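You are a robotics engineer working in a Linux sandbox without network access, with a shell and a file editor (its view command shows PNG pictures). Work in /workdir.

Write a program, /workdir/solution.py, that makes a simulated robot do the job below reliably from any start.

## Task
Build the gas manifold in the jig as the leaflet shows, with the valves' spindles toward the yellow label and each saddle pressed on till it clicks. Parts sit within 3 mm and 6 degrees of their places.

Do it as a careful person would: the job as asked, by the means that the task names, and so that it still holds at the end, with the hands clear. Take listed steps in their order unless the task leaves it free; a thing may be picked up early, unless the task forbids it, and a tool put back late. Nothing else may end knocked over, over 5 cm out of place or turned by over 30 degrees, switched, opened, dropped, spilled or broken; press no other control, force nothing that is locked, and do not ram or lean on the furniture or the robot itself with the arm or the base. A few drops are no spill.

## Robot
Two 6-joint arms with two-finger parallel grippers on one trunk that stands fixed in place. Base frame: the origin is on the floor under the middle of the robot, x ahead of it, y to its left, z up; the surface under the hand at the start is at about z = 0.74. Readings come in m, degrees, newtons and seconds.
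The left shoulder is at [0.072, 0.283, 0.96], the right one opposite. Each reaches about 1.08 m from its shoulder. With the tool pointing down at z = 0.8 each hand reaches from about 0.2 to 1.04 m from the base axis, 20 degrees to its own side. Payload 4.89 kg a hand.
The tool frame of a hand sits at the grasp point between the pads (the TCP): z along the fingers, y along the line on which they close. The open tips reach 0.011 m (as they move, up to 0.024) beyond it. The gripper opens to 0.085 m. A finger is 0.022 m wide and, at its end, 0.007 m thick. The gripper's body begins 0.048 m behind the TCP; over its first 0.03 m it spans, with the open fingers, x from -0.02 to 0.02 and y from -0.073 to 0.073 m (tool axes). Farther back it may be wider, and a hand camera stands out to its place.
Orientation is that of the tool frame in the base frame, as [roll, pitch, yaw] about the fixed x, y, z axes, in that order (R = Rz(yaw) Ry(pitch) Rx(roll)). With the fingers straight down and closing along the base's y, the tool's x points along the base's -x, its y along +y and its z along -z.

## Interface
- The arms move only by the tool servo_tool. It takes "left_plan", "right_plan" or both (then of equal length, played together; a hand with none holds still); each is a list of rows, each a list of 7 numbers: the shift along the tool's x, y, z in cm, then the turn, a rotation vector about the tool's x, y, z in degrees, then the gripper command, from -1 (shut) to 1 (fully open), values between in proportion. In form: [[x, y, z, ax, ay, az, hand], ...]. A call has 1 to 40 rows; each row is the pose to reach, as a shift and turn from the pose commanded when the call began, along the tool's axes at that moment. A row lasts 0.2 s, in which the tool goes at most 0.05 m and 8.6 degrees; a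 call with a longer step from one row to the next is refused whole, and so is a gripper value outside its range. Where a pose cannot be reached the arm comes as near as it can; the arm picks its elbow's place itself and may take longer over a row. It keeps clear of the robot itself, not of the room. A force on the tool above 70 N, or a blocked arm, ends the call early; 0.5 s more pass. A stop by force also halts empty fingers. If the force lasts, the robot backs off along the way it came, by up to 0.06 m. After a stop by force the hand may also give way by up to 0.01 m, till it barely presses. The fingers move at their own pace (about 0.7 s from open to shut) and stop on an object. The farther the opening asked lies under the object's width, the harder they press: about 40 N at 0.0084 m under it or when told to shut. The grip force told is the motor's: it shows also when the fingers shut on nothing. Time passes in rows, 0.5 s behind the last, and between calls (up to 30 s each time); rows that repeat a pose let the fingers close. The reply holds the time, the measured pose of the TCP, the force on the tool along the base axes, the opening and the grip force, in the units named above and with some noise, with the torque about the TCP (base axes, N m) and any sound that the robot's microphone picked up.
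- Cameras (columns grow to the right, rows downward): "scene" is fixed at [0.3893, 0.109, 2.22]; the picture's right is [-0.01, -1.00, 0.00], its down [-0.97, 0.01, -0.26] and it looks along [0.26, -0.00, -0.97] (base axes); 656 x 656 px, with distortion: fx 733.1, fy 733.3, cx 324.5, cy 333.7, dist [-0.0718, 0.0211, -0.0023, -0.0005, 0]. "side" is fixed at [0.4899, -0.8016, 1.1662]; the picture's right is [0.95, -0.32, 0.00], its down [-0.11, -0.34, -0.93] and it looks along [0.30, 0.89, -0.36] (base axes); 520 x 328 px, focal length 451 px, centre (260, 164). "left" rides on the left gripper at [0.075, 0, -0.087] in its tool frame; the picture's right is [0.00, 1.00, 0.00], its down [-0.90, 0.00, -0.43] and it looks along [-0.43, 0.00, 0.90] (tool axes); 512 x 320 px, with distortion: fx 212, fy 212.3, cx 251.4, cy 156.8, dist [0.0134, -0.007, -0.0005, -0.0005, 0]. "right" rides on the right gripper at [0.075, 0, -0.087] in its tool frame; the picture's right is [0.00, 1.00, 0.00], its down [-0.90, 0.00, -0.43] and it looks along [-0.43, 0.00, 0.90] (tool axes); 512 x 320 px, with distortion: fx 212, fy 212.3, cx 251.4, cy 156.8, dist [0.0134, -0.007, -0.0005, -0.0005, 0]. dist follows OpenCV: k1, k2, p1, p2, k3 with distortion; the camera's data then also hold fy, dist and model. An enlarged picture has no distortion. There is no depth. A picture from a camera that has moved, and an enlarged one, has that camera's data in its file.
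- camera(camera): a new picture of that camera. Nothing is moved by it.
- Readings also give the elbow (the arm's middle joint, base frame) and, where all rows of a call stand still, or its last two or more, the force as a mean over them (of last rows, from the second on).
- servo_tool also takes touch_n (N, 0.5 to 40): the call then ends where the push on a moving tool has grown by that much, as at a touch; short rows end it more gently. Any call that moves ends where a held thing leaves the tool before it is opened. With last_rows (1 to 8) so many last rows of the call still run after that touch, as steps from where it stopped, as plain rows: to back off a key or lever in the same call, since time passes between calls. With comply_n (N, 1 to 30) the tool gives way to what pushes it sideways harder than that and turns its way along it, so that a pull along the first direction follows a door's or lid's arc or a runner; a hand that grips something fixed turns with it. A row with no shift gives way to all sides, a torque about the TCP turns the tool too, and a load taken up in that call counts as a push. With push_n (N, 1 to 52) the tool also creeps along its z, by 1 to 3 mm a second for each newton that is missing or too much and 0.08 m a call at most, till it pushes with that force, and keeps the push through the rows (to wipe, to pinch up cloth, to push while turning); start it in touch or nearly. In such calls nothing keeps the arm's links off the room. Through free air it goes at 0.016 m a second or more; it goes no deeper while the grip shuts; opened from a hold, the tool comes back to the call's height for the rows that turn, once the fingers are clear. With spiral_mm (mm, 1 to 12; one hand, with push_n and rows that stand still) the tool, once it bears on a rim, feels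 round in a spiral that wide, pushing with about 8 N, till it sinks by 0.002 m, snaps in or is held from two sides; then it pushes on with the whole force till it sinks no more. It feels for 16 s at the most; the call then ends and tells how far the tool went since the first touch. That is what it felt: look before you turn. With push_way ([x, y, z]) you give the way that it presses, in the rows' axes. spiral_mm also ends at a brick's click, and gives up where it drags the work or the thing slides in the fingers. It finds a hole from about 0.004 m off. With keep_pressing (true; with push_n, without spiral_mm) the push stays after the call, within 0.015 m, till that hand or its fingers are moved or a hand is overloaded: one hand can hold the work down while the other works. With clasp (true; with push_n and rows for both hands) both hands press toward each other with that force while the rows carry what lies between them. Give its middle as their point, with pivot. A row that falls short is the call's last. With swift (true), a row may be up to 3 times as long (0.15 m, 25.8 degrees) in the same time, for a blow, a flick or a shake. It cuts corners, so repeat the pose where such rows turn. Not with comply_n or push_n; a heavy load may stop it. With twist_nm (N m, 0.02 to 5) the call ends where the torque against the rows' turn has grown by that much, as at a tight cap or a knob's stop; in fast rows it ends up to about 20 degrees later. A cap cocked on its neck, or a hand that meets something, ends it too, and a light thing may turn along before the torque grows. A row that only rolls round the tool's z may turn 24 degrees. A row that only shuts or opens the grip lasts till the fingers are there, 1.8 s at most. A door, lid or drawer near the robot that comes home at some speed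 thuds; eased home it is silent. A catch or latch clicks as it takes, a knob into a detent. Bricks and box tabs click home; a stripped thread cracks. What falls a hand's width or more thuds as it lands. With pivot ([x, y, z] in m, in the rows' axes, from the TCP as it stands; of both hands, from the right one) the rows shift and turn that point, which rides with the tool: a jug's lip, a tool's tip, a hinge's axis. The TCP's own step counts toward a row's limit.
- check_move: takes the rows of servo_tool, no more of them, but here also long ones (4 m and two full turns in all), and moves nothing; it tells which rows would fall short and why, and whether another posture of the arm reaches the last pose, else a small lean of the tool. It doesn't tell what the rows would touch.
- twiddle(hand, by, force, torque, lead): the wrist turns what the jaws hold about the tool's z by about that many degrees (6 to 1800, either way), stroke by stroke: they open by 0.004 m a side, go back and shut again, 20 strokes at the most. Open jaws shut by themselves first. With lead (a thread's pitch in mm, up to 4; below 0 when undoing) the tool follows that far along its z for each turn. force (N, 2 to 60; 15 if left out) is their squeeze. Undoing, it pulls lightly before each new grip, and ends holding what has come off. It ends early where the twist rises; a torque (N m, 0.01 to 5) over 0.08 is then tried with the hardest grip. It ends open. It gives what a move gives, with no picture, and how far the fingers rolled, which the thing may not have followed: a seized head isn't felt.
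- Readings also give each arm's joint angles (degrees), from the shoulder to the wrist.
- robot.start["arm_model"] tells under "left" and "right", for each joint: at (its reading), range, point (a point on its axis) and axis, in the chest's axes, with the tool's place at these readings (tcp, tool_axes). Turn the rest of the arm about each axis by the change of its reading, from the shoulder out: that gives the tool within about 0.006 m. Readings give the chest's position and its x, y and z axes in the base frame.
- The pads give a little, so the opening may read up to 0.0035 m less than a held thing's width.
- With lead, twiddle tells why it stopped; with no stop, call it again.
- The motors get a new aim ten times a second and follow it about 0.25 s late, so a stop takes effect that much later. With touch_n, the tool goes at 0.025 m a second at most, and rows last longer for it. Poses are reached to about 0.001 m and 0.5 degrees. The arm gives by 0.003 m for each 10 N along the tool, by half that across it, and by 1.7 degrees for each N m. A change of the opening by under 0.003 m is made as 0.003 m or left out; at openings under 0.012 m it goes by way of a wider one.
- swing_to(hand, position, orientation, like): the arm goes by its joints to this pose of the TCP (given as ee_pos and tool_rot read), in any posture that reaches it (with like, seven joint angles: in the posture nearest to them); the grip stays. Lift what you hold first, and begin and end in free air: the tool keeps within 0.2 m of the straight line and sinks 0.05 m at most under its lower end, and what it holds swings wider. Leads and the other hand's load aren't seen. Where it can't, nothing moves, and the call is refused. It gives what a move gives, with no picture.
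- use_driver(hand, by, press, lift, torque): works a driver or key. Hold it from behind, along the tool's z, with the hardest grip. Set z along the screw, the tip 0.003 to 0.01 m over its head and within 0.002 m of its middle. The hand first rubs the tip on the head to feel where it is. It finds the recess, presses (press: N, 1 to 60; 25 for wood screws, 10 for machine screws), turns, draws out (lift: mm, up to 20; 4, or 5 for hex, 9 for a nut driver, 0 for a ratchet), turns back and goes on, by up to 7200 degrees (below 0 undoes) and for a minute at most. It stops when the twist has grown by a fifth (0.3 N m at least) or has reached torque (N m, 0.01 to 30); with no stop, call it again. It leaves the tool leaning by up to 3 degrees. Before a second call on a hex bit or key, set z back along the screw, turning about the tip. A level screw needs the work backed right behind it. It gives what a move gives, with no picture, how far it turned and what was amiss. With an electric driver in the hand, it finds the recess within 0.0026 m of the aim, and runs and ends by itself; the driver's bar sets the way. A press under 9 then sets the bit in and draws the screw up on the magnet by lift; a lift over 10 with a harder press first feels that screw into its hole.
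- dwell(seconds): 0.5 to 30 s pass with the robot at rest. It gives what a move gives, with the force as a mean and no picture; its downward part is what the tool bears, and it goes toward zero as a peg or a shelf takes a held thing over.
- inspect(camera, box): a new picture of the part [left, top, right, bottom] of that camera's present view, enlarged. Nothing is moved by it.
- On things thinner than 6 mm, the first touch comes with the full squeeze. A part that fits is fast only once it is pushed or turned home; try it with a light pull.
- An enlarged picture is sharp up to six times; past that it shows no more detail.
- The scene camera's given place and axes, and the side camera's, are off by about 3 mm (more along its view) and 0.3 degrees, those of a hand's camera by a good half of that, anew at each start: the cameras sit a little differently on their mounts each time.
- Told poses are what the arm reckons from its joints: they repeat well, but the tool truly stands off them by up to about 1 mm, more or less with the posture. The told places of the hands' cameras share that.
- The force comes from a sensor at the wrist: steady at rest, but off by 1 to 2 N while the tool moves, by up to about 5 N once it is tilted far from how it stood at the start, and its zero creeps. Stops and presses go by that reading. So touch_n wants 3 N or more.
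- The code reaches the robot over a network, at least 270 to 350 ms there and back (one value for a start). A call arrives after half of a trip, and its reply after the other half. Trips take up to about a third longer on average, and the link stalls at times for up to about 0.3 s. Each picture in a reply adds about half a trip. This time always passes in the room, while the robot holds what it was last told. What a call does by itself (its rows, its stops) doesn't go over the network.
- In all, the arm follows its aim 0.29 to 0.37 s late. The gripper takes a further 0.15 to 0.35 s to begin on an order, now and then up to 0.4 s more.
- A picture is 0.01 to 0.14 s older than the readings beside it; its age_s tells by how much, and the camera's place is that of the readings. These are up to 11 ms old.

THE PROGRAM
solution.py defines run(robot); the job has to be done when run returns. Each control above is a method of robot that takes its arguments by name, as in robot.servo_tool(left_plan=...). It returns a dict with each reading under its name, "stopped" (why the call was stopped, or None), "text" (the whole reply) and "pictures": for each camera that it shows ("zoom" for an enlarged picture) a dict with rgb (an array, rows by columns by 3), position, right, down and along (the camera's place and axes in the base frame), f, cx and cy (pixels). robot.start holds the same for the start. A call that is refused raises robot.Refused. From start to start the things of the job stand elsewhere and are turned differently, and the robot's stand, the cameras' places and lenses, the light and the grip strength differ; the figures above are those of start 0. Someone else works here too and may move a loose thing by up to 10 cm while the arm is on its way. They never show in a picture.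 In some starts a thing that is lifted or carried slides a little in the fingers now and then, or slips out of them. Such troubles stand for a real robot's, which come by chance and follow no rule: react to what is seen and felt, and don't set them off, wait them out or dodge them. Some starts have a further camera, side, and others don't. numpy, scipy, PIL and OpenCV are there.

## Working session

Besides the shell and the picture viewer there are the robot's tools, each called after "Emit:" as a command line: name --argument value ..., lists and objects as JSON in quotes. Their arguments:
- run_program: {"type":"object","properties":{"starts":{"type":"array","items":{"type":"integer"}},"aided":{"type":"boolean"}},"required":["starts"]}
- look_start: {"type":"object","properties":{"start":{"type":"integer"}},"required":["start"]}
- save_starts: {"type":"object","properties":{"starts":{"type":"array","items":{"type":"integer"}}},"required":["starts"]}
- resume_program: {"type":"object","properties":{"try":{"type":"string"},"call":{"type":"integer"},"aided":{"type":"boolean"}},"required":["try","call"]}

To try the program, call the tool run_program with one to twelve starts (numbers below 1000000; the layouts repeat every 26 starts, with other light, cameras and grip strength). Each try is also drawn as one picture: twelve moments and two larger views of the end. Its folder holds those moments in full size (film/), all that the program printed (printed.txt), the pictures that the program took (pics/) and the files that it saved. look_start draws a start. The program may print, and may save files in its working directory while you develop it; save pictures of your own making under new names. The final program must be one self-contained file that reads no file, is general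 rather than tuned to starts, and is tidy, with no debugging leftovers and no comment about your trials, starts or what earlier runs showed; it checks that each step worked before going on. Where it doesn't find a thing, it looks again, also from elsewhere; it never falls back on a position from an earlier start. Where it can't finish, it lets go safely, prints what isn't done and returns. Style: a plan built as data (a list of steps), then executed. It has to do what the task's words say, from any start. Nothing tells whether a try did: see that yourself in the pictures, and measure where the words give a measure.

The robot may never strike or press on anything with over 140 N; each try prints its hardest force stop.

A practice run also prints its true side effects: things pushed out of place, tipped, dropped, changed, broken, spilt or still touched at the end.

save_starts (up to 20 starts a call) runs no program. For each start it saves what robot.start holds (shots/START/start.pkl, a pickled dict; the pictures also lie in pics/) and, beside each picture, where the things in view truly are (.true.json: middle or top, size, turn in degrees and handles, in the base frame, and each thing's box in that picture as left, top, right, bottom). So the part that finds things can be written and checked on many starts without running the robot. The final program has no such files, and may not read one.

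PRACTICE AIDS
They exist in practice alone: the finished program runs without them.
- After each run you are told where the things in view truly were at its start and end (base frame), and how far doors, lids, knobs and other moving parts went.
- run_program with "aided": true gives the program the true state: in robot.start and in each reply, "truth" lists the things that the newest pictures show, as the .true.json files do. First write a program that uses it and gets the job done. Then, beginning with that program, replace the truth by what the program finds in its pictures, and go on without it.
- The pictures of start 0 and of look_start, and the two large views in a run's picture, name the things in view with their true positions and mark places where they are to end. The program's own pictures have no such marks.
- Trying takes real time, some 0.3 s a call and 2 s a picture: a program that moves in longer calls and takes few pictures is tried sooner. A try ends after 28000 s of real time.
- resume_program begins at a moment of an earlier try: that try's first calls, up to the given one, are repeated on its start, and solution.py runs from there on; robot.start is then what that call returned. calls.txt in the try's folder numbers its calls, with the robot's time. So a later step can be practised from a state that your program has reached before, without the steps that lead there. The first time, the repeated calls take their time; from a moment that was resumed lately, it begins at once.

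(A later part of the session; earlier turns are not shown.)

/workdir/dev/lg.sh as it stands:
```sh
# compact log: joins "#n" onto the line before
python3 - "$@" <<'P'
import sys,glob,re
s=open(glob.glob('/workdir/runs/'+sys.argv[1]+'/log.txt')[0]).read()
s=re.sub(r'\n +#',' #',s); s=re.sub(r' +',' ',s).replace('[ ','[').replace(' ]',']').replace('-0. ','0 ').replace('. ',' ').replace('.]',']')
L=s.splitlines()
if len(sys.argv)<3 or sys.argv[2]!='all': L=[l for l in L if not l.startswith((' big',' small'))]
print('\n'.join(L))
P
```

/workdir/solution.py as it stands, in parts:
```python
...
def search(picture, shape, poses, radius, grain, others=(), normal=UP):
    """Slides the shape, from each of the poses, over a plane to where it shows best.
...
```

Emit:
run_program --starts '[106,89,90,109]' --aided true

```text
start 106: the program ran to its end; ended at 1635 s after 676 calls; force stops 0; side effects: none; picture: runs/036_start106/film.png
truly, at the start (base frame, m): short manifold pipe middle [0.689, 0.205, 0.769], turned 97.0 degrees; clip-on valve middle [0.72, 0.542, 0.758], turned -35.0 degrees; valve seal middle [0.932, -0.227, 0.762], turned -72.0 degrees; clip-on valve middle [0.958, 0.327, 0.758], turned -35.0 degrees; valve seal middle [0.946, -0.267, 0.762], turned -72.0 degrees; clip-on valve middle [0.808, 0.449, 0.758], turned 70.0 degrees; valve seal middle [0.959, -0.307, 0.762], turned -72.0 degrees; clip-on valve middle [0.95, 0.221, 0.758], turned 143.0 degrees; valve seal middle [0.972, -0.347, 0.762], turned -72.0 degrees; spring saddle middle [0.822, -0.269, 0.748], turned 119.0 degrees; spring saddle middle [0.747, -0.095, 0.748], turned -47.0 degrees; spring saddle middle [0.736, -0.152, 0.748], turned 101.0 degrees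; spring saddle middle [1.0, -0.042, 0.748], turned 17.0 degrees
truly, at the end (base frame, m): short manifold pipe middle [0.689, 0.205, 0.769], turned 97.0 degrees; clip-on valve middle [0.82, 0.212, 0.774], turned -90.0 degrees; valve seal middle [1.065, 0.11, 0.742], turned -73.0 degrees; clip-on valve middle [0.819, -0.013, 0.774], turned -90.0 degrees; valve seal middle [0.946, -0.267, 0.762], turned -72.0 degrees; clip-on valve middle [0.819, 0.138, 0.774], turned -90.0 degrees; valve seal middle [0.797, 0.211, 0.75], turned 20.0 degrees; clip-on valve middle [0.819, 0.063, 0.774], turned -90.0 degrees; valve seal middle [0.972, -0.347, 0.762], turned -72.0 degrees; spring saddle middle [0.822, -0.269, 0.748], turned 119.0 degrees; spring saddle middle [0.747, -0.095, 0.748], turned -47.0 degrees; spring saddle middle [0.736, -0.152, 0.748], turned 101.0 degrees; spring saddle middle [1.0, -0.042, 0.748], turned 17.0 degrees
seal 1 on its spigot: stopped in row 1 (right hand): the held thing left the tool; the commanded pose is now the measured one
seal 1 on its spigot: INJECTED drop
seal 1 on its spigot: the seal isn't in the fingers as it should be
Stopped: 16 attempts at one step have failed. Not done: seal 1 on its spigot, seal 2 on its spigot, seal 3 on its spigot, seal 4 on its spigot.

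start 89: the program ran to its end; ended at 964 s after 334 calls; force stops 0; side effects: none; picture: runs/036_start89/film.png
truly, at the start (base frame, m): short manifold pipe middle [0.732, 0.078, 0.769], turned 89.0 degrees; clip-on valve middle [1.014, 0.292, 0.758], turned 13.0 degrees; valve seal middle [0.904, -0.255, 0.762], turned -92.0 degrees; clip-on valve middle [1.025, 0.49, 0.758], turned 125.0 degrees; valve seal middle [0.903, -0.297, 0.762], turned -92.0 degrees; clip-on valve middle [0.9, 0.368, 0.758], turned 99.0 degrees; valve seal middle [0.902, -0.339, 0.762], turned -92.0 degrees; clip-on valve middle [0.815, 0.091, 0.758], turned 43.0 degrees; valve seal middle [0.901, -0.381, 0.762], turned -92.0 degrees; spring saddle middle [0.702, -0.418, 0.748], turned -151.0 degrees; spring saddle middle [0.976, -0.413, 0.748], turned 64.0 degrees; spring saddle middle [0.969, -0.03, 0.748], turned -86.0 degrees; spring saddle middle [0.815, -0.314, 0.748], turned -90.0 degrees; seal board middle [0.902, -0.318, 0.751], turned -92.0 degrees
truly, at the end (base frame, m): short manifold pipe middle [0.732, 0.078, 0.769], turned 89.0 degrees; clip-on valve middle [0.869, 0.012, 0.774], turned -90.0 degrees; valve seal middle [0.881, 0.012, 0.784], turned 151.0 degrees; clip-on valve middle [0.869, -0.063, 0.774], turned -90.0 degrees; valve seal middle [0.88, -0.063, 0.784], turned 159.0 degrees; clip-on valve middle [0.869, 0.087, 0.774], turned -91.0 degrees; valve seal middle [0.88, 0.163, 0.784], turned 43.0 degrees; clip-on valve middle [0.869, 0.162, 0.774], turned -90.0 degrees; valve seal middle [0.88, 0.087, 0.784], turned 2.0 degrees; spring saddle middle [0.702, -0.418, 0.748], turned -151.0 degrees; spring saddle middle [0.976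, -0.413, 0.748], turned 64.0 degrees; spring saddle middle [0.969, -0.03, 0.748], turned -86.0 degrees; spring saddle middle [0.815, -0.314, 0.748], turned -90.0 degrees
seal 1 on its spigot: INJECTED drop
seal 2 on its spigot: INJECTED drop
seal 3 on its spigot: INJECTED drop
seal 4 on its spigot: INJECTED drop

start 90: the program ran to its end; ended at 1301 s after 413 calls; force stops 0; side effects: none; picture: runs/036_start90/film.png
truly, at the start (base frame, m): short manifold pipe middle [0.742, 0.061, 0.769], turned -90.0 degrees; clip-on valve middle [0.984, 0.389, 0.758], turned -167.0 degrees; valve seal middle [0.934, -0.184, 0.762], turned -65.0 degrees; clip-on valve middle [0.657, 0.164, 0.758], turned -18.0 degrees; valve seal middle [0.952, -0.222, 0.762], turned -65.0 degrees; clip-on valve middle [0.947, 0.146, 0.758], turned -13.0 degrees; valve seal middle [0.969, -0.261, 0.762], turned -65.0 degrees; clip-on valve middle [0.747, 0.409, 0.758], turned -20.0 degrees; valve seal middle [0.987, -0.299, 0.762], turned -65.0 degrees; spring saddle middle [0.841, -0.216, 0.748], turned 38.0 degrees; spring saddle middle [1.057, -0.338, 0.748], turned 152.0 degrees; spring saddle middle [0.906, 0.058, 0.748], turned -55.0 degrees; spring saddle middle [0.676, -0.123, 0.748], turned 41.0 degrees; seal board middle [0.96, -0.241, 0.751], turned -65.0 degrees
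truly, at the end (base frame, m): short manifold pipe middle [0.742, 0.061, 0.769], turned -90.0 degrees; clip-on valve middle [0.819, 0.062, 0.774], turned -90.0 degrees; valve seal middle [0.831, 0.062, 0.784], turned 14.0 degrees; clip-on valve middle [0.819, 0.137, 0.774], turned -90.0 degrees; valve seal middle [0.831, 0.212, 0.784], turned 61.0 degrees; clip-on valve middle [0.819, -0.013, 0.774], turned -90.0 degrees; valve seal middle [0.83, 0.137, 0.784], turned -52.0 degrees; clip-on valve middle [0.82, 0.212, 0.774], turned -89.0 degrees; valve seal middle [0.83, -0.013, 0.784], turned -118.0 degrees; spring saddle middle [0.841, -0.216, 0.748], turned 38.0 degrees; spring saddle middle [1.057, -0.338, 0.748], turned 152.0 degrees; spring saddle middle [0.906, 0.058, 0.748], turned -55.0 degrees; spring saddle middle [0.676, -0.123, 0.748], turned 41.0 degrees
seal 1 on its spigot: INJECTED drop
seal 2 on its spigot: INJECTED drop
seal 3 on its spigot: INJECTED drop
seal 4 on its spigot: INJECTED drop

start 109: the program ran to its end; ended at 1190 s after 457 calls; force stops 0; side effects: none; picture: runs/036_start109/film.png
truly, at the start (base frame, m): short manifold pipe middle [0.694, -0.14, 0.769], turned 93.0 degrees; clip-on valve middle [0.699, 0.196, 0.758], turned -128.0 degrees; valve seal middle [0.918, -0.156, 0.762], turned -86.0 degrees; clip-on valve middle [0.841, 0.324, 0.758], turned -100.0 degrees; valve seal middle [0.921, -0.198, 0.762], turned -86.0 degrees; clip-on valve middle [0.867, 0.416, 0.758], turned 45.0 degrees; valve seal middle [0.924, -0.24, 0.762], turned -86.0 degrees; clip-on valve middle [1.041, 0.293, 0.758], turned 147.0 degrees; valve seal middle [0.926, -0.281, 0.762], turned -86.0 degrees;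 spring saddle middle [0.894, -0.348, 0.748], turned -41.0 degrees; spring saddle middle [1.053, -0.392, 0.748], turned -155.0 degrees; spring saddle middle [0.768, -0.112, 0.748], turned -26.0 degrees; spring saddle middle [0.825, -0.275, 0.748], turned -68.0 degrees; seal board middle [0.922, -0.219, 0.751], turned -86.0 degrees
truly, at the end (base frame, m): short manifold pipe middle [0.694, -0.14, 0.769], turned 93.0 degrees; clip-on valve middle [0.819, 0.012, 0.774], turned -90.0 degrees; valve seal middle [0.831, 0.012, 0.784], turned 99.0 degrees; clip-on valve middle [0.818, 0.162, 0.774], turned -90.0 degrees; valve seal middle [0.829, 0.162, 0.784], turned -51.0 degrees; clip-on valve middle [0.819, 0.087, 0.774], turned -90.0 degrees; valve seal middle [0.777, -0.092, 0.742], turned -81.0 degrees; clip-on valve middle [0.82, -0.062, 0.774], turned -90.0 degrees; valve seal middle [0.83, 0.087, 0.784], turned 123.0 degrees; spring saddle middle [0.894, -0.348, 0.748], turned -41.0 degrees; spring saddle middle [1.053, -0.392, 0.748], turned -155.0 degrees; spring saddle middle [0.768, -0.112, 0.748], turned -26.0 degrees; spring saddle middle [0.825, -0.275, 0.748], turned -68.0 degrees
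seal 1 on its spigot: stopped in row 6 (right hand): the held thing left the tool; the commanded pose is now the measured one
seal 1 on its spigot: INJECTED drop
seal 2 on its spigot: INJECTED drop
seal 3 on its spigot: INJECTED drop
seal 4 on its spigot: INJECTED drop
seal 4 on its spigot: the hand can't get at the seal
seal 4 on its spigot: the hand can't get at the seal
seal 4 on its spigot: the hand can't get at the seal
seal 4 on its spigot: the hand can't get at the seal
seal 4 on its spigot: the hand can't get at the seal
Stopped: the hand can't get at the seal. Not done: seal 4 on its spigot.
```

```bash
cd /workdir; for s in 106 109; do echo == $s; sh dev/lg.sh 036_start$s | sed -n '26,$p' | grep -v -e leaflet -e stray -e 'look valve' -e lowered -e '^ hand' | cut -c1-130; done
```

```text
== 106
 shut 26.0 38.1 [0.1 -0.3 0.1]
 look jig 0.82 [-0.1 -0.7 -0.1] [0 0 -0] #16
LEG t 170.1 seal 1 on its spigot R [932 -225] w 15.6 c 2.2 tilt [30 30] 
 look seal 0.89 [-0.9 -2.3 -0] [0.1 0.1 -1.1] #18
 shut 15.5 7.9 [0.1 0.4 0.1]
 !! [] stopped in row 1 (right hand): the held thing left the tool; the commanded pose is now the measured one
 aside True 12.7 [900 36 844]
TROUBLE seal 1 on its spigot: stopped in row 1 (right hand): the held thing left the tool; the commanded pose is now the measured 
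LEG t 254.3 seal 1 on its spigot R [958 -306] w 15.6 c 2.2 tilt [30 30] 
 look seal 0.9 [0.6 -1.5 -0] [0.1 0 0.2] #20
 shut 15.5 8.5 [0.1 -0.3 0.2]
 aside True 14.0 [824 238 835]
TROUBLE seal 1 on its spigot: INJECTED drop
 examine seal [827 243 752] 3 0.88 224 ([827.2, 243.8, 751.5], [-0.02, 0.07, 1.0]) #22
NUDGE t 364.5 seal [827 244 752] L 55 [0 0 -1] [-52 0 0]
 pushed [-51.8 -0.1 0.9]
 examine seal [801 241 755] 3 0.84 230 ([802.1, 239.7, 755.7], [-0.89, -0.45, 0.0]) #24
NUDGE t 445.7 seal [802 240 756] L 55 [0.3 0 -1] [-52 0 0]
 pushed [-52.4 0.1 -0.4]
 examine seal [793 235 750] 3 0.76 303 ([793.3, 235.1, 749.0], [0.05, -0.01, 1.0]) #26
NUDGE t 538.2 seal [793 235 749] L 0 [0.3 0 -1] [0 -20 0]
 pushed [0.2 -19.2 0.8]
 examine seal [792 227 752] 3 0.78 317 ([793.4, 227.4, 750.8], [-0.01, 0.0, 1.0]) #28
NUDGE t 624.2 seal [793 227 751] L 80 [0 0 -1] [0 -20 0]
 pushed [-0.7 -20 0.4]
 examine seal [792 209 749] 3 0.9 328 ([793.3, 212.0, 750.2], [-0.04, -0.01, -1.0]) #30
LEG t 714.1 seal 1 on its spigot R [793 212] w 15.6 c 5.9 tilt [32 30] 
 look seal 0.86 [-0.1 -1 -0] [0 0 -1.5] #31
 shut 14.0 0.2 [0 0.2 -0.4]
 aside True 14.0 [816 199 851]
TROUBLE seal 1 on its spigot: the seal isn't in the fingers as it should be
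 examine seal [792 211 750] 3 0.83 270 ([794.5, 213.3, 749.7], [0.0, -0.0, 1.0]) #34
LEG t 835.1 seal 1 on its spigot L [794 213] w 16.0 c 6.7 tilt [-8 -0] [812 393] ROUGH
 look seal 0.78 [0.1 -0.1 -0] [0 -0.1 -0.3] #35
 shut 13.2 1.9 [-0.1 0.2 0.1]
 examine seal [795 202 757] 3 0.78 188 ([795.3, 203.0, 755.5], [0.28, -0.96, 0.02]) #37
NUDGE t 920.9 seal [795 203 756] L 0 [0 0.3 -1] [0 12 0]
 pushed [-0.5 12 0.1]
 examine seal [795 202 757] 3 0.79 200 ([795.5, 202.8, 754.8], [0.84, -0.55, 0.0]) #39
NUDGE t 1021.0 seal [795 203 755] R 0 [0.5 0 -0.9] [0 12 0]
 pushed [-1 11.8 -0.3]
 examine seal [796 205 756] 3 0.77 194 ([795.8, 205.3, 755.8], [-0.41, 0.91, -0.02]) #41
NUDGE t 1129.2 seal [796 205 756] L 0 [0.1 0.5 -0.9] [3 12 0]
 pushed [2.6 12.2 -0.8]
 examine seal [791 212 749] 3 0.84 301 ([792.7, 214.4, 749.7], [0.03, 0.0, 1.0]) #43
LEG t 1225.5 seal 1 on its spigot L [793 214] w 16.0 c 6.9 tilt [0 -0] [807 411] ROUGH
 look seal 0.75 [-1 -0.5 -0.1] [0 0 -1.4] #44
 shut 13.2 0.4 [-0.1 0 3.1]
 examine seal [793 210 750] 3 0.83 269 ([795.5, 212.8, 749.7], [0.01, -0.01, 1.0]) #46
LEG t 1322.3 seal 1 on its spigot L [796 213] w 16.0 c 7.9 tilt [-23 -15] [814 385] ROUGH
 look seal 0.78 [-0.3 0.1 0] [0 0.1 2] #47
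 shut 12.5 0.8 [0.2 0.4 -0.3]
 examine seal [793 210 750] 3 0.83 291 ([795.4, 213.0, 749.8], [0.03, -0.03, 1.0]) #49
LEG t 1408.0 seal 1 on its spigot L [796 213] w 16.0 c 7.9 tilt [22 15] [807 413] ROUGH
 look seal 0.76 [-1 -0.1 0] [0 0 0.1] #50
 shut 12.5 0.0 [0 0.5 0.3]
 examine seal [794 210 750] 3 0.85 253 ([795.5, 212.5, 750.4], [-0.01, -0.02, 1.0]) #52
LEG t 1498.9 seal 1 on its spigot L [795 212] w 16.0 c 9.3 tilt [-45 -30] [812 394] ROUGH
 look seal 0.8 [-1 0 -0] [0.3 -0.2 -0.9] #53
 shut 13.2 0.5 [0.9 0 1.1]
 examine seal [794 209 750] 3 0.83 221 ([796.4, 212.5, 749.4], [0.0, -0.02, 1.0]) #55
LEG t 1585.2 seal 1 on its spigot L [796 212] w 16.0 c 11.2 tilt [22 15] [797 400] ROUGH
 look seal 0.82 [-1.1 -0.4 0] [0 0 -0.9] #56
 shut 12.7 0.2 [-0.6 0.6 0.3]
== 109
 shut 70.1 32.8 [0.1 -0.7 -0.4]
LEG t 159.8 valve 4 in its nest R [696 190] w 26.0 c 1.7 tilt [0 0] 
 shut 26.0 29.9 [0.2 -0.5 -0.5]
 look jig 0.82 [-0.2 0.9 0.3] [0 0 -0] #18
LEG t 199.3 seal 1 on its spigot R [920 -156] w 15.6 c 2.2 tilt [30 30] 
 look seal 0.89 [-1.9 0.8 0] [-0.1 0 -0.5] #20
 shut 15.5 4.7 [0.1 -0.7 -1.1]
 !! [] stopped in row 6 (right hand): the held thing left the tool; the commanded pose is now the measured one
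 aside True 13.899999999999999 [913 -114 834]
TROUBLE seal 1 on its spigot: stopped in row 6 (right hand): the held thing left the tool; the commanded pose is now the measured 
LEG t 242.6 seal 1 on its spigot R [925 -239] w 15.6 c 2.2 tilt [30 30] 
 look seal 0.86 [-1 0.6 0] [0.1 0 -0.6] #22
 shut 15.2 3.6 [-0.5 0.2 -0.3]
 aside True 13.899999999999999 [831 192 838]
TROUBLE seal 1 on its spigot: INJECTED drop
 examine seal [835 193 753] 3 0.89 266 ([834.7, 192.8, 753.3], [-0.05, 0.29, 0.96]) #24
NUDGE t 335.7 seal [835 193 753] L 55 [0 0 -1] [52 0 0]
 pushed [52.6 -0.1 0.1]
LEG t 371.9 seal 1 on its spigot R [922 -197] w 15.6 c 2.4 tilt [30 30] 
 look seal 0.89 [-1 0.4 0] [0.1 0.1 -1.2] #26
 shut 14.9 2.0 [0 -0.3 -0.5]
 look seal 0.97 [-0.1 -1 -0] [-0.2 1.8 0.1] #29
LEG t 417.9 seal 2 on its spigot R [926 -281] w 15.6 c 2.2 tilt [30 30] 
 look seal 0.9 [0.2 -0.3 0] [-0.1 0 0.4] #30
 shut 15.2 4.0 [-0.1 0.6 0.4]
 aside True 13.899999999999999 [794 92 834]
TROUBLE seal 2 on its spigot: INJECTED drop
 examine seal [797 128 751] 3 0.86 404 ([796.9, 128.8, 751.5], [0.0, -0.01, 1.0]) #32
LEG t 519.4 seal 2 on its spigot R [797 129] w 15.6 c 4.7 tilt [15 15] 
 look seal 0.89 [-0.1 0.6 -0] [0 0.2 0.5] #33
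 shut 14.3 0.3 [-0.3 -0.4 -0]
 look seal 0.93 [-0.3 0 0.1] [0.5 2 -0.6] #36
LEG t 562.1 seal 3 on its spigot R [924 -136] w 15.6 c 4.0 tilt [15 15] 
 look seal 0.89 [-1.1 -0.2 0] [-0.2 0 -1.2] #37
 shut 14.3 0.7 [0.1 -0.1 0.6]
 aside True 14.3 [797 3 837]
TROUBLE seal 3 on its spigot: INJECTED drop
 examine seal [784 -66 747] 3 0.95 352 ([784.1, -64.0, 747.8], [-1.0, -0.09, 0.02]) #39
LEG t 653.4 seal 3 on its spigot L [782 -64] w 16.0 c 9.0 tilt [45 -15] [675 172] ROUGH
 look seal 0.72 [-0.2 -0.5 -0] [0 0.2 -0.4] #40
 shut 13.3 1.4 [-0.5 -0.1 1.9]
LEG t 705.4 seal 3 on its spigot R [747 -51] w 15.6 c 3.4 tilt [30 30] 
 look seal 0.89 [-0.9 0.4 0] [0.1 0.1 0.7] #42
 shut 14.3 0.7 [-0.7 -0.6 1.4]
 look seal 0.96 [0.1 0 0.1] [0.8 0.3 0.1] #45
LEG t 753.0 seal 4 on its spigot L [888 193] w 15.6 c 5.3 tilt [0 0] 
 look seal 0.83 [0.8 -1.4 -0] [0 -0.2 -0.5] #46
 shut 13.9 1.5 [-0.2 0 3.3]
 aside True 13.899999999999999 [820 -89 841]
TROUBLE seal 4 on its spigot: INJECTED drop
 examine seal [819 -93 754] 3 0.9 317 ([819.6, -92.2, 750.8], [0.02, 0.02, 1.0]) #48
NUDGE t 844.1 seal [820 -92 751] R 55 [0 0 -1] [-52 0 0]
 pushed [-51.9 -0.4 0.1]
NUDGE t 886.2 seal [773 -91 742] R 55 [0.2 -0.1 -1] [12 -3 0]
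 look seal 0.89 [-0.9 0.2 0] [0.1 0.1 -0.7] #50
NUDGE t 924.2 seal [772 -91 743] R 55 [0.2 -0.1 -1] [12 -3 0]
 pushed [11.5 -3.1 -0.3]
TROUBLE seal 4 on its spigot: the hand can't get at the seal
TROUBLE seal 4 on its spigot: the hand can't get at the seal
NUDGE t 1032.4 seal [772 -90 742] R 55 [-0.2 0.1 -1] [12 -3 0]
 look seal 0.79 [-0.1 -0.1 -0] [0 -0.2 -1.3] #54
NUDGE t 1061.0 seal [772 -90 742] R 55 [-0.2 0.1 -1] [12 -3 0]
 pushed [5.8 -1.4 -0.5]
TROUBLE seal 4 on its spigot: the hand can't get at the seal
TROUBLE seal 4 on its spigot: the hand can't get at the seal
TROUBLE seal 4 on its spigot: the hand can't get at the seal
```

```bash
cd /workdir && cat > dev/q6.py <<'E'
import glob,re,sys,numpy as np
rows=[]
for r in sorted(glob.glob('/workdir/runs/0[123]*/log.txt')):
    run=r.split('/')[-2]
    if run[:3] not in ('017','018','023','030','035','036',*sys.argv[1:]): continue
    s=open(r).read(); k=0
    for leg in s.split('LEG t')[1:]:
        if leg.split()[1]!='seal' or 'ROUGH' in leg.split('\n')[0]: continue
        m=re.search(r' shut ([\d.]+) ([\d.]+)',leg)
        if not m: continue
        k+=1
        rows.append((run,k,float(m[1]),float(m[2]),'left the tool' in leg))
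R=np.array([r[1:] for r in rows],float)
for lo,hi in ((0,1),(1,2.5),(2.5,4),(4,6),(6,10),(10,99)):
    i=(R[:,2]>=lo)&(R[:,2]<hi); print('force',lo,hi,int(R[i,3].sum()),'/',i.sum(),'w',R[i,1].mean().round(1))
for k in range(1,7): i=R[:,0]==k; print('nth',k,int(R[i,3].sum()),'/',i.sum())
print([r[:4] for r in rows if r[4]])
E
python3 dev/q6.py; grep -h "squeeze" runs/0{17,18,23,30,31}_*/solution.py | grep lean | sort | uniq -c; cat dev/t_seal.py | head -50; ls runs | cut -c1-3 | uniq | tr '\n' ' '
```

```text
force 0 1 0 / 15 w 14.1
force 1 2.5 0 / 50 w 14.0
force 2.5 4 0 / 33 w 14.8
force 4 6 5 / 34 w 15.2
force 6 10 1 / 29 w 15.2
force 10 99 2 / 19 w 15.1
nth 1 3 / 40
nth 2 1 / 40
nth 3 1 / 40
nth 4 2 / 39
nth 5 0 / 8
nth 6 0 / 5
[('023_start10', 3, 12.3, 4.6), ('030_start138', 4, 14.4, 5.4), ('030_start88', 4, 15.1, 13.9), ('035_start106', 1, 14.8, 4.1), ('035_start106', 2, 15.5, 42.8), ('035_start106', 8, 15.5, 5.1), ('036_start106', 1, 15.5, 7.9), ('036_start109', 1, 15.5, 4.7)]
     12                  balance=None, holds=(), squeeze=10, lean=None, wobble=5):
      6                  balance=None, holds=(), squeeze=10, lean=None, wobble=5, slides=(0,)):
     18                  balance=None, holds=(), squeeze=10, lean=None, wobble=5, slides=(0,), soft=False):
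     36         self.twins, self.holds, self.squeeze, self.lean, self.wobble = twins, holds, squeeze, lean, wobble
     12     holds=[Hold((0, 1, 0), (0, 0, 2.5), 15.6, 4, 0.55, 0)], squeeze=1.7, lean=30, wobble=1)
     36     squeeze: how far under its width the fingers are sent. lean: the best angle between its
      6     squeeze=3.3, lean=30, wobble=1)
     18     squeeze=3.3, lean=30, wobble=1, soft=True)
def _li(self,robot):
    self.robot,self.readings,self.clicked=robot,robot.start,False
Link.__init__=_li
def run(robot):
    link=Link(robot)
    link.readings=link.call('dwell',seconds=0.5)
    robot.start.setdefault('pictures',{})
    for n in ('left','right'):
        if n not in robot.start['pictures']: robot.start['pictures'][n]=link.call('camera',camera=n)['pictures'][n]
    arm=Arm(link,'right',RIGHT); arm.opening=27.6
    def seals():
        T=link.call('camera',camera='right').get('truth') or []
        return [np.array(t['centre'])*1000 for t in T if t['name']=='valve seal']
    c0=min(seals(),key=lambda c:abs(c[1]+292)); rel=shift(*-c0*[1,1,0])@arm.pose; z0=c0[2]; c=c0
    rng=np.random.default_rng(1); res={}; arm.move(45*UP)
    for i in range(60):
        cmd=(13.9,12.3,13.1)[i%3]
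        S=[s for s in seals() if abs(s[2]-z0)<1.5]
        if not S: break
        c=min(S,key=lambda s:np.linalg.norm(s-c)); tool=shift(*c*[1,1,0])@rel
        tool=turned_about(tool,c,rng.uniform(-10,10)*UP)
        out=''
        try:
            arm.go(straight(arm.pose,shift(z=45)@tool)+straight(shift(z=45)@tool,shift(z=8)@tool)+[shift(z=4)@tool,tool],27.6)
            arm.grip(cmd); out='%.1f/%.0f'%(arm.width,link.readings['right_grasp_force'])
            arm.play([shift(z=r)@arm.pose for r in range(3,16,3)],touch=9); arm.move(30*UP); up=arm.pose
            far=shift(-60,-60,20)@turned_about(up,c,25*UP)
            arm.go(straight(up,far)+straight(far,up))
            if not any(np.linalg.norm(s-c-45*UP)<5 for s in seals()): raise Trouble('gone')
            arm.play([shift(z=z)@tool for z in (25,10,5,2,0.3,0.3)]); arm.grip(27.6); arm.move(45*UP)
        except Trouble as t:
            out+=' LOST#%d(%s)'%(i,str(t)[:16]); arm.play([arm.pose]*2,27.6); arm.go(straight(arm.pose,shift(z=45)@tool))
        res.setdefault(cmd,[]).append(out)
    for k,v in res.items(): print(k,*v)
002 003 005 006 007 008 009 010 011 012 013 014 015 016 017 018 019 020 021 022 023 024 028 029 030 031 032 033 034 035 036 
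```

```bash
cd /workdir && for r in runs/03[234]_*; do echo == $r; head -c 1500 $r/printed.txt; done; cat dev/t_sq.py | head -40; for r in 017_start0 018_start9 023_start10 030_start60 031_start61; do grep -o "squeeze=[0-9.]*, lean=30" runs/$r/solution.py; done
```

```text
== runs/032_start85
0 12.3: 14.8/7.3 14.8/7.4 | 12.3: 14.8/8.8 14.8/8.6 | 10.5: 11.3/3.1 11.3/3.0 | 8.5: 8.6/0.5 8.6/0.2
Traceback (most recent call last):
  File "solution.py", line 2067, in run
    arm.grip(cmd); a=rd(); link.call('dwell',seconds=2); out.append(f'{cmd}: {a} {rd()}')
    ~~~~~~~~^^^^^
  File "solution.py", line 1481, in grip
    self.play([self.pose] * 2, opening)
    ~~~~~~~~~^^^^^^^^^^^^^^^^^^^^^^^^^^
  File "solution.py", line 1476, in play
    raise Trouble(stopped)
<run_path>.Trouble: stopped in row 2 (right hand): the held thing left the tool; the commanded pose is now the measured one
== runs/033_start63
valve 4 in its nest: stopped in row 2 (left hand): the held thing left the tool; the commanded pose is now the measured one
valve 4 in its nest: the valve isn't where it was
seal 3 on its spigot: stopped in row 6 (right hand): the held thing left the tool; the commanded pose is now the measured one
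== runs/033_start79
valve 4 in its nest: stopped in row 20 (left hand): the held thing left the tool; the commanded pose is now the measured one
== runs/033_start85
== runs/034_start85
13.9  LOST#0(stopped in row 2) 15.2/5 15.6/5 15.2/4 14.8/1 14.0/1 14.8/3 14.8/1 14.4/0 14.8/2 14.0/1 14.0/0 14.8/4 14.4/2 14.8/2 15.2/3 14.4/1 LOST#48(gone) 15.6/6 15.2/3 14.8/2
12.3 14.8/11 15.2/11 12.5/2 14.8/10 12.5/2 15.2/12 14.8/9 14.8/9 12.1/2 14.8/10 14.8/10 12.9/2 15.2/10 15.2/10 12.5/6 14.4/7 LOST#46(stopped in row 4) 14.8/9 15.2/10 14.8/10 15.6/10
13.1  LOST#2(stopped in row 2) 15.2/7 14.8/5 14.8/6 13.7/1 14.8/5 15.2/8 15.6/8 12.1/2 15.6/8 13.7/0 15.2/9 13.7/1 15.2/8 LOST#41(stopped in row 9) 15.2/8 15.6/8 14.8/6  LOST#53(stopped in row 2) 15.6/8 14.8/5
del PLAN[8:]
SEAL_KIND.squeeze=1.7
squeeze=1.7, lean=30
squeeze=3.3, lean=30
squeeze=3.3, lean=30
squeeze=3.3, lean=30grep: runs/017_start0/solution.py: No such file or directory
```

```bash
cd /workdir && python3 dev/q6.py 031 033; for s in 89 90; do echo == $s; sh dev/lg.sh 036_start$s | sed -n '26,$p' | grep -e NUDGE -e LEG -e examine -e pushed -e shut| cut -c1-120; done
```

```text
force 0 1 0 / 18 w 14.0
force 1 2.5 0 / 69 w 13.8
force 2.5 4 2 / 46 w 14.4
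force 4 6 5 / 39 w 15.1
force 6 10 6 / 47 w 15.1
force 10 99 3 / 31 w 15.1
nth 1 3 / 54
nth 2 3 / 54
nth 3 5 / 54
nth 4 3 / 53
nth 5 0 / 16
nth 6 0 / 7
[('023_start10', 3, 12.3, 4.6), ('030_start138', 4, 14.4, 5.4), ('030_start88', 4, 15.1, 13.9), ('031_start63', 2, 14.8, 6.6), ('031_start63', 3, 14.8, 7.1), ('031_start79', 2, 14.8, 8.2), ('031_start79', 3, 15.7, 9.6), ('031_start79', 7, 12.9, 2.8), ('031_start80', 4, 14.8, 7.5), ('031_start84', 3, 15.2, 11.6), ('033_start63', 3, 15.2, 3.0), ('035_start106', 1, 14.8, 4.1), ('035_start106', 2, 15.5, 42.8), ('035_start106', 8, 15.5, 5.1), ('036_start106', 1, 15.5, 7.9), ('036_start109', 1, 15.5, 4.7)]
== 89
 shut 26.1 30.4 [0.2 -0.2 -0.2]
LEG t 184.8 valve 4 in its nest L [870 361] w 26.0 c 2.4 tilt [15 15] 
 shut 26.1 30.0 [0.2 0 0.1]
LEG t 216.9 seal 1 on its spigot R [901 -298] w 15.6 c 2.2 tilt [30 30] 
 shut 15.2 4.3 [-0.2 0 -0.2]
 examine seal [877 193 751] 3 0.88 274 ([876.9, 193.1, 750.7], [0.02, 0.04, 1.0]) #22
NUDGE t 337.4 seal [877 193 751] L 55 [0 0 -1] [-52 0 0]
 pushed [-52.6 0.4 0.4]
LEG t 375.0 seal 1 on its spigot R [901 -340] w 15.6 c 2.2 tilt [30 30] 
 shut 15.6 4.7 [-0.1 -0.4 0]
LEG t 443.4 seal 2 on its spigot R [899 -380] w 15.6 c 2.2 tilt [30 30] 
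 shut 15.6 5.3 [0.3 0 0]
 examine seal [913 83 754] 3 0.92 327 ([911.7, 83.6, 751.0], [-0.02, -0.0, 1.0]) #30
LEG t 556.1 seal 2 on its spigot L [912 84] w 15.6 c 7.0 tilt [14 15] 
 shut 14.4 0.9 [-0.3 -0.5 1.4]
LEG t 589.7 seal 3 on its spigot R [903 -256] w 15.6 c 2.2 tilt [30 30] 
 shut 15.6 3.4 [0.6 0.2 0.1]
 examine seal [912 -5 752] 3 0.96 319 ([911.2, -3.8, 750.0], [0.04, 0.0, 1.0]) #37
LEG t 714.1 seal 3 on its spigot R [911 -4] w 16.0 c 7.0 tilt [15 15] [735 -243] ROUGH
 shut 12.9 1.7 [0.2 -0.3 1]
LEG t 775.3 seal 3 on its spigot R [735 -244] w 15.6 c 3.4 tilt [30 30] 
 shut 14.0 0.5 [-1 -0.4 1.2]
LEG t 836.7 seal 4 on its spigot R [824 193] w 15.6 c 5.6 tilt [30 30] 
 shut 14.0 1.2 [-0.2 -1 1]
LEG t 887.6 seal 4 on its spigot L [824 194] w 15.6 c 5.0 tilt [30 30] 
 shut 11.7 2.8 [-0.7 -0.1 1.3]
== 90
 shut 69.9 37.4 [0.4 -0.2 -0.1]
LEG t 160.5 seal 1 on its spigot R [934 -185] w 15.6 c 2.2 tilt [30 30] 
 shut 14.8 2.5 [-0.1 -0.1 0.2]
 examine seal [832 243 755] 3 0.92 243 ([831.6, 243.4, 754.8], [0.09, 0.59, 0.8]) #20
NUDGE t 265.4 seal [832 243 755] L 55 [-0.3 0 -1] [52 0 0]
 pushed [52.7 0.1 0.3]
 examine seal [832 243 751] 3 0.92 235 ([832.3, 242.8, 749.9], [-0.0, 0.06, 1.0]) #22
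NUDGE t 347.9 seal [832 243 750] L 55 [0.3 0 -1] [-12 0 0]
 pushed [-12 0 -0.3]
 examine seal [825 242 751] 3 0.88 227 ([825.3, 242.3, 750.2], [-0.01, 0.02, 1.0]) #24
NUDGE t 418.1 seal [825 242 750] L 55 [0 0 -1] [-52 0 0]
 pushed [-51.6 0.7 0.1]
LEG t 454.0 seal 1 on its spigot R [952 -223] w 15.6 c 2.2 tilt [30 30] 
 shut 14.8 3.2 [0 -0.3 -0.3]
LEG t 521.5 seal 2 on its spigot R [987 -299] w 15.6 c 2.2 tilt [30 30] 
 shut 14.8 3.4 [0.3 -0.7 0.3]
LEG t 577.7 seal 2 on its spigot R [969 -262] w 15.6 c 2.4 tilt [30 30] 
 shut 14.8 3.4 [-0.1 -0.1 -0.4]
LEG t 641.9 seal 3 on its spigot R [773 243] w 15.6 c 5.0 tilt [30 30] 
 shut 14.1 1.1 [-0.9 0.1 1.3]
LEG t 702.4 seal 3 on its spigot L [657 209] w 15.6 c 3.4 tilt [30 30] 
 shut 13.7 1.9 [-1.3 -0.1 1.3]
LEG t 762.5 seal 4 on its spigot L [776 167] w 15.6 c 6.2 tilt [0 -0] 
 shut 12.3 1.5 [0.8 -0.3 2.9]
 examine seal [820 -41 755] 3 0.9 286 ([820.2, -40.0, 750.6], [0.01, 0.03, 1.0]) #44
NUDGE t 854.6 seal [820 -40 751] R 30 [0 0 -1] [-52 0 0]
 pushed [-15 0.4 1.3]
 examine seal [811 -40 754] 3 0.94 272 ([812.0, -39.5, 749.7], [-0.03, -0.04, -1.0]) #46
NUDGE t 952.6 seal [812 -39 750] R 30 [0 0 -1] [-44 0 0]
 pushed [-43.9 0.1 -0.4]
 examine seal [790 -34 751] 3 0.9 369 ([788.8, -32.3, 749.6], [-0.02, -0.01, -1.0]) #48
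LEG t 1048.6 seal 4 on its spigot L [789 -32] w 14.0 c 7.7 tilt [22 15] [735 -278] ROUGH
 shut 10.8 0.9 [0.9 0 -0.4]
 examine seal [791 -32 754] 3 0.89 423 ([790.4, -31.1, 750.4], [0.04, -0.03, 1.0]) #51
NUDGE t 1158.9 seal [790 -31 750] R 80 [0.2 0.2 -1] [-14 14 0]
 pushed [-14.4 14.8 -0.1]
LEG t 1224.7 seal 4 on its spigot L [772 -27] w 15.6 c 5.6 tilt [0 0] 
 shut 14.1 0.9 [-0.1 -0.5 1.3]
```

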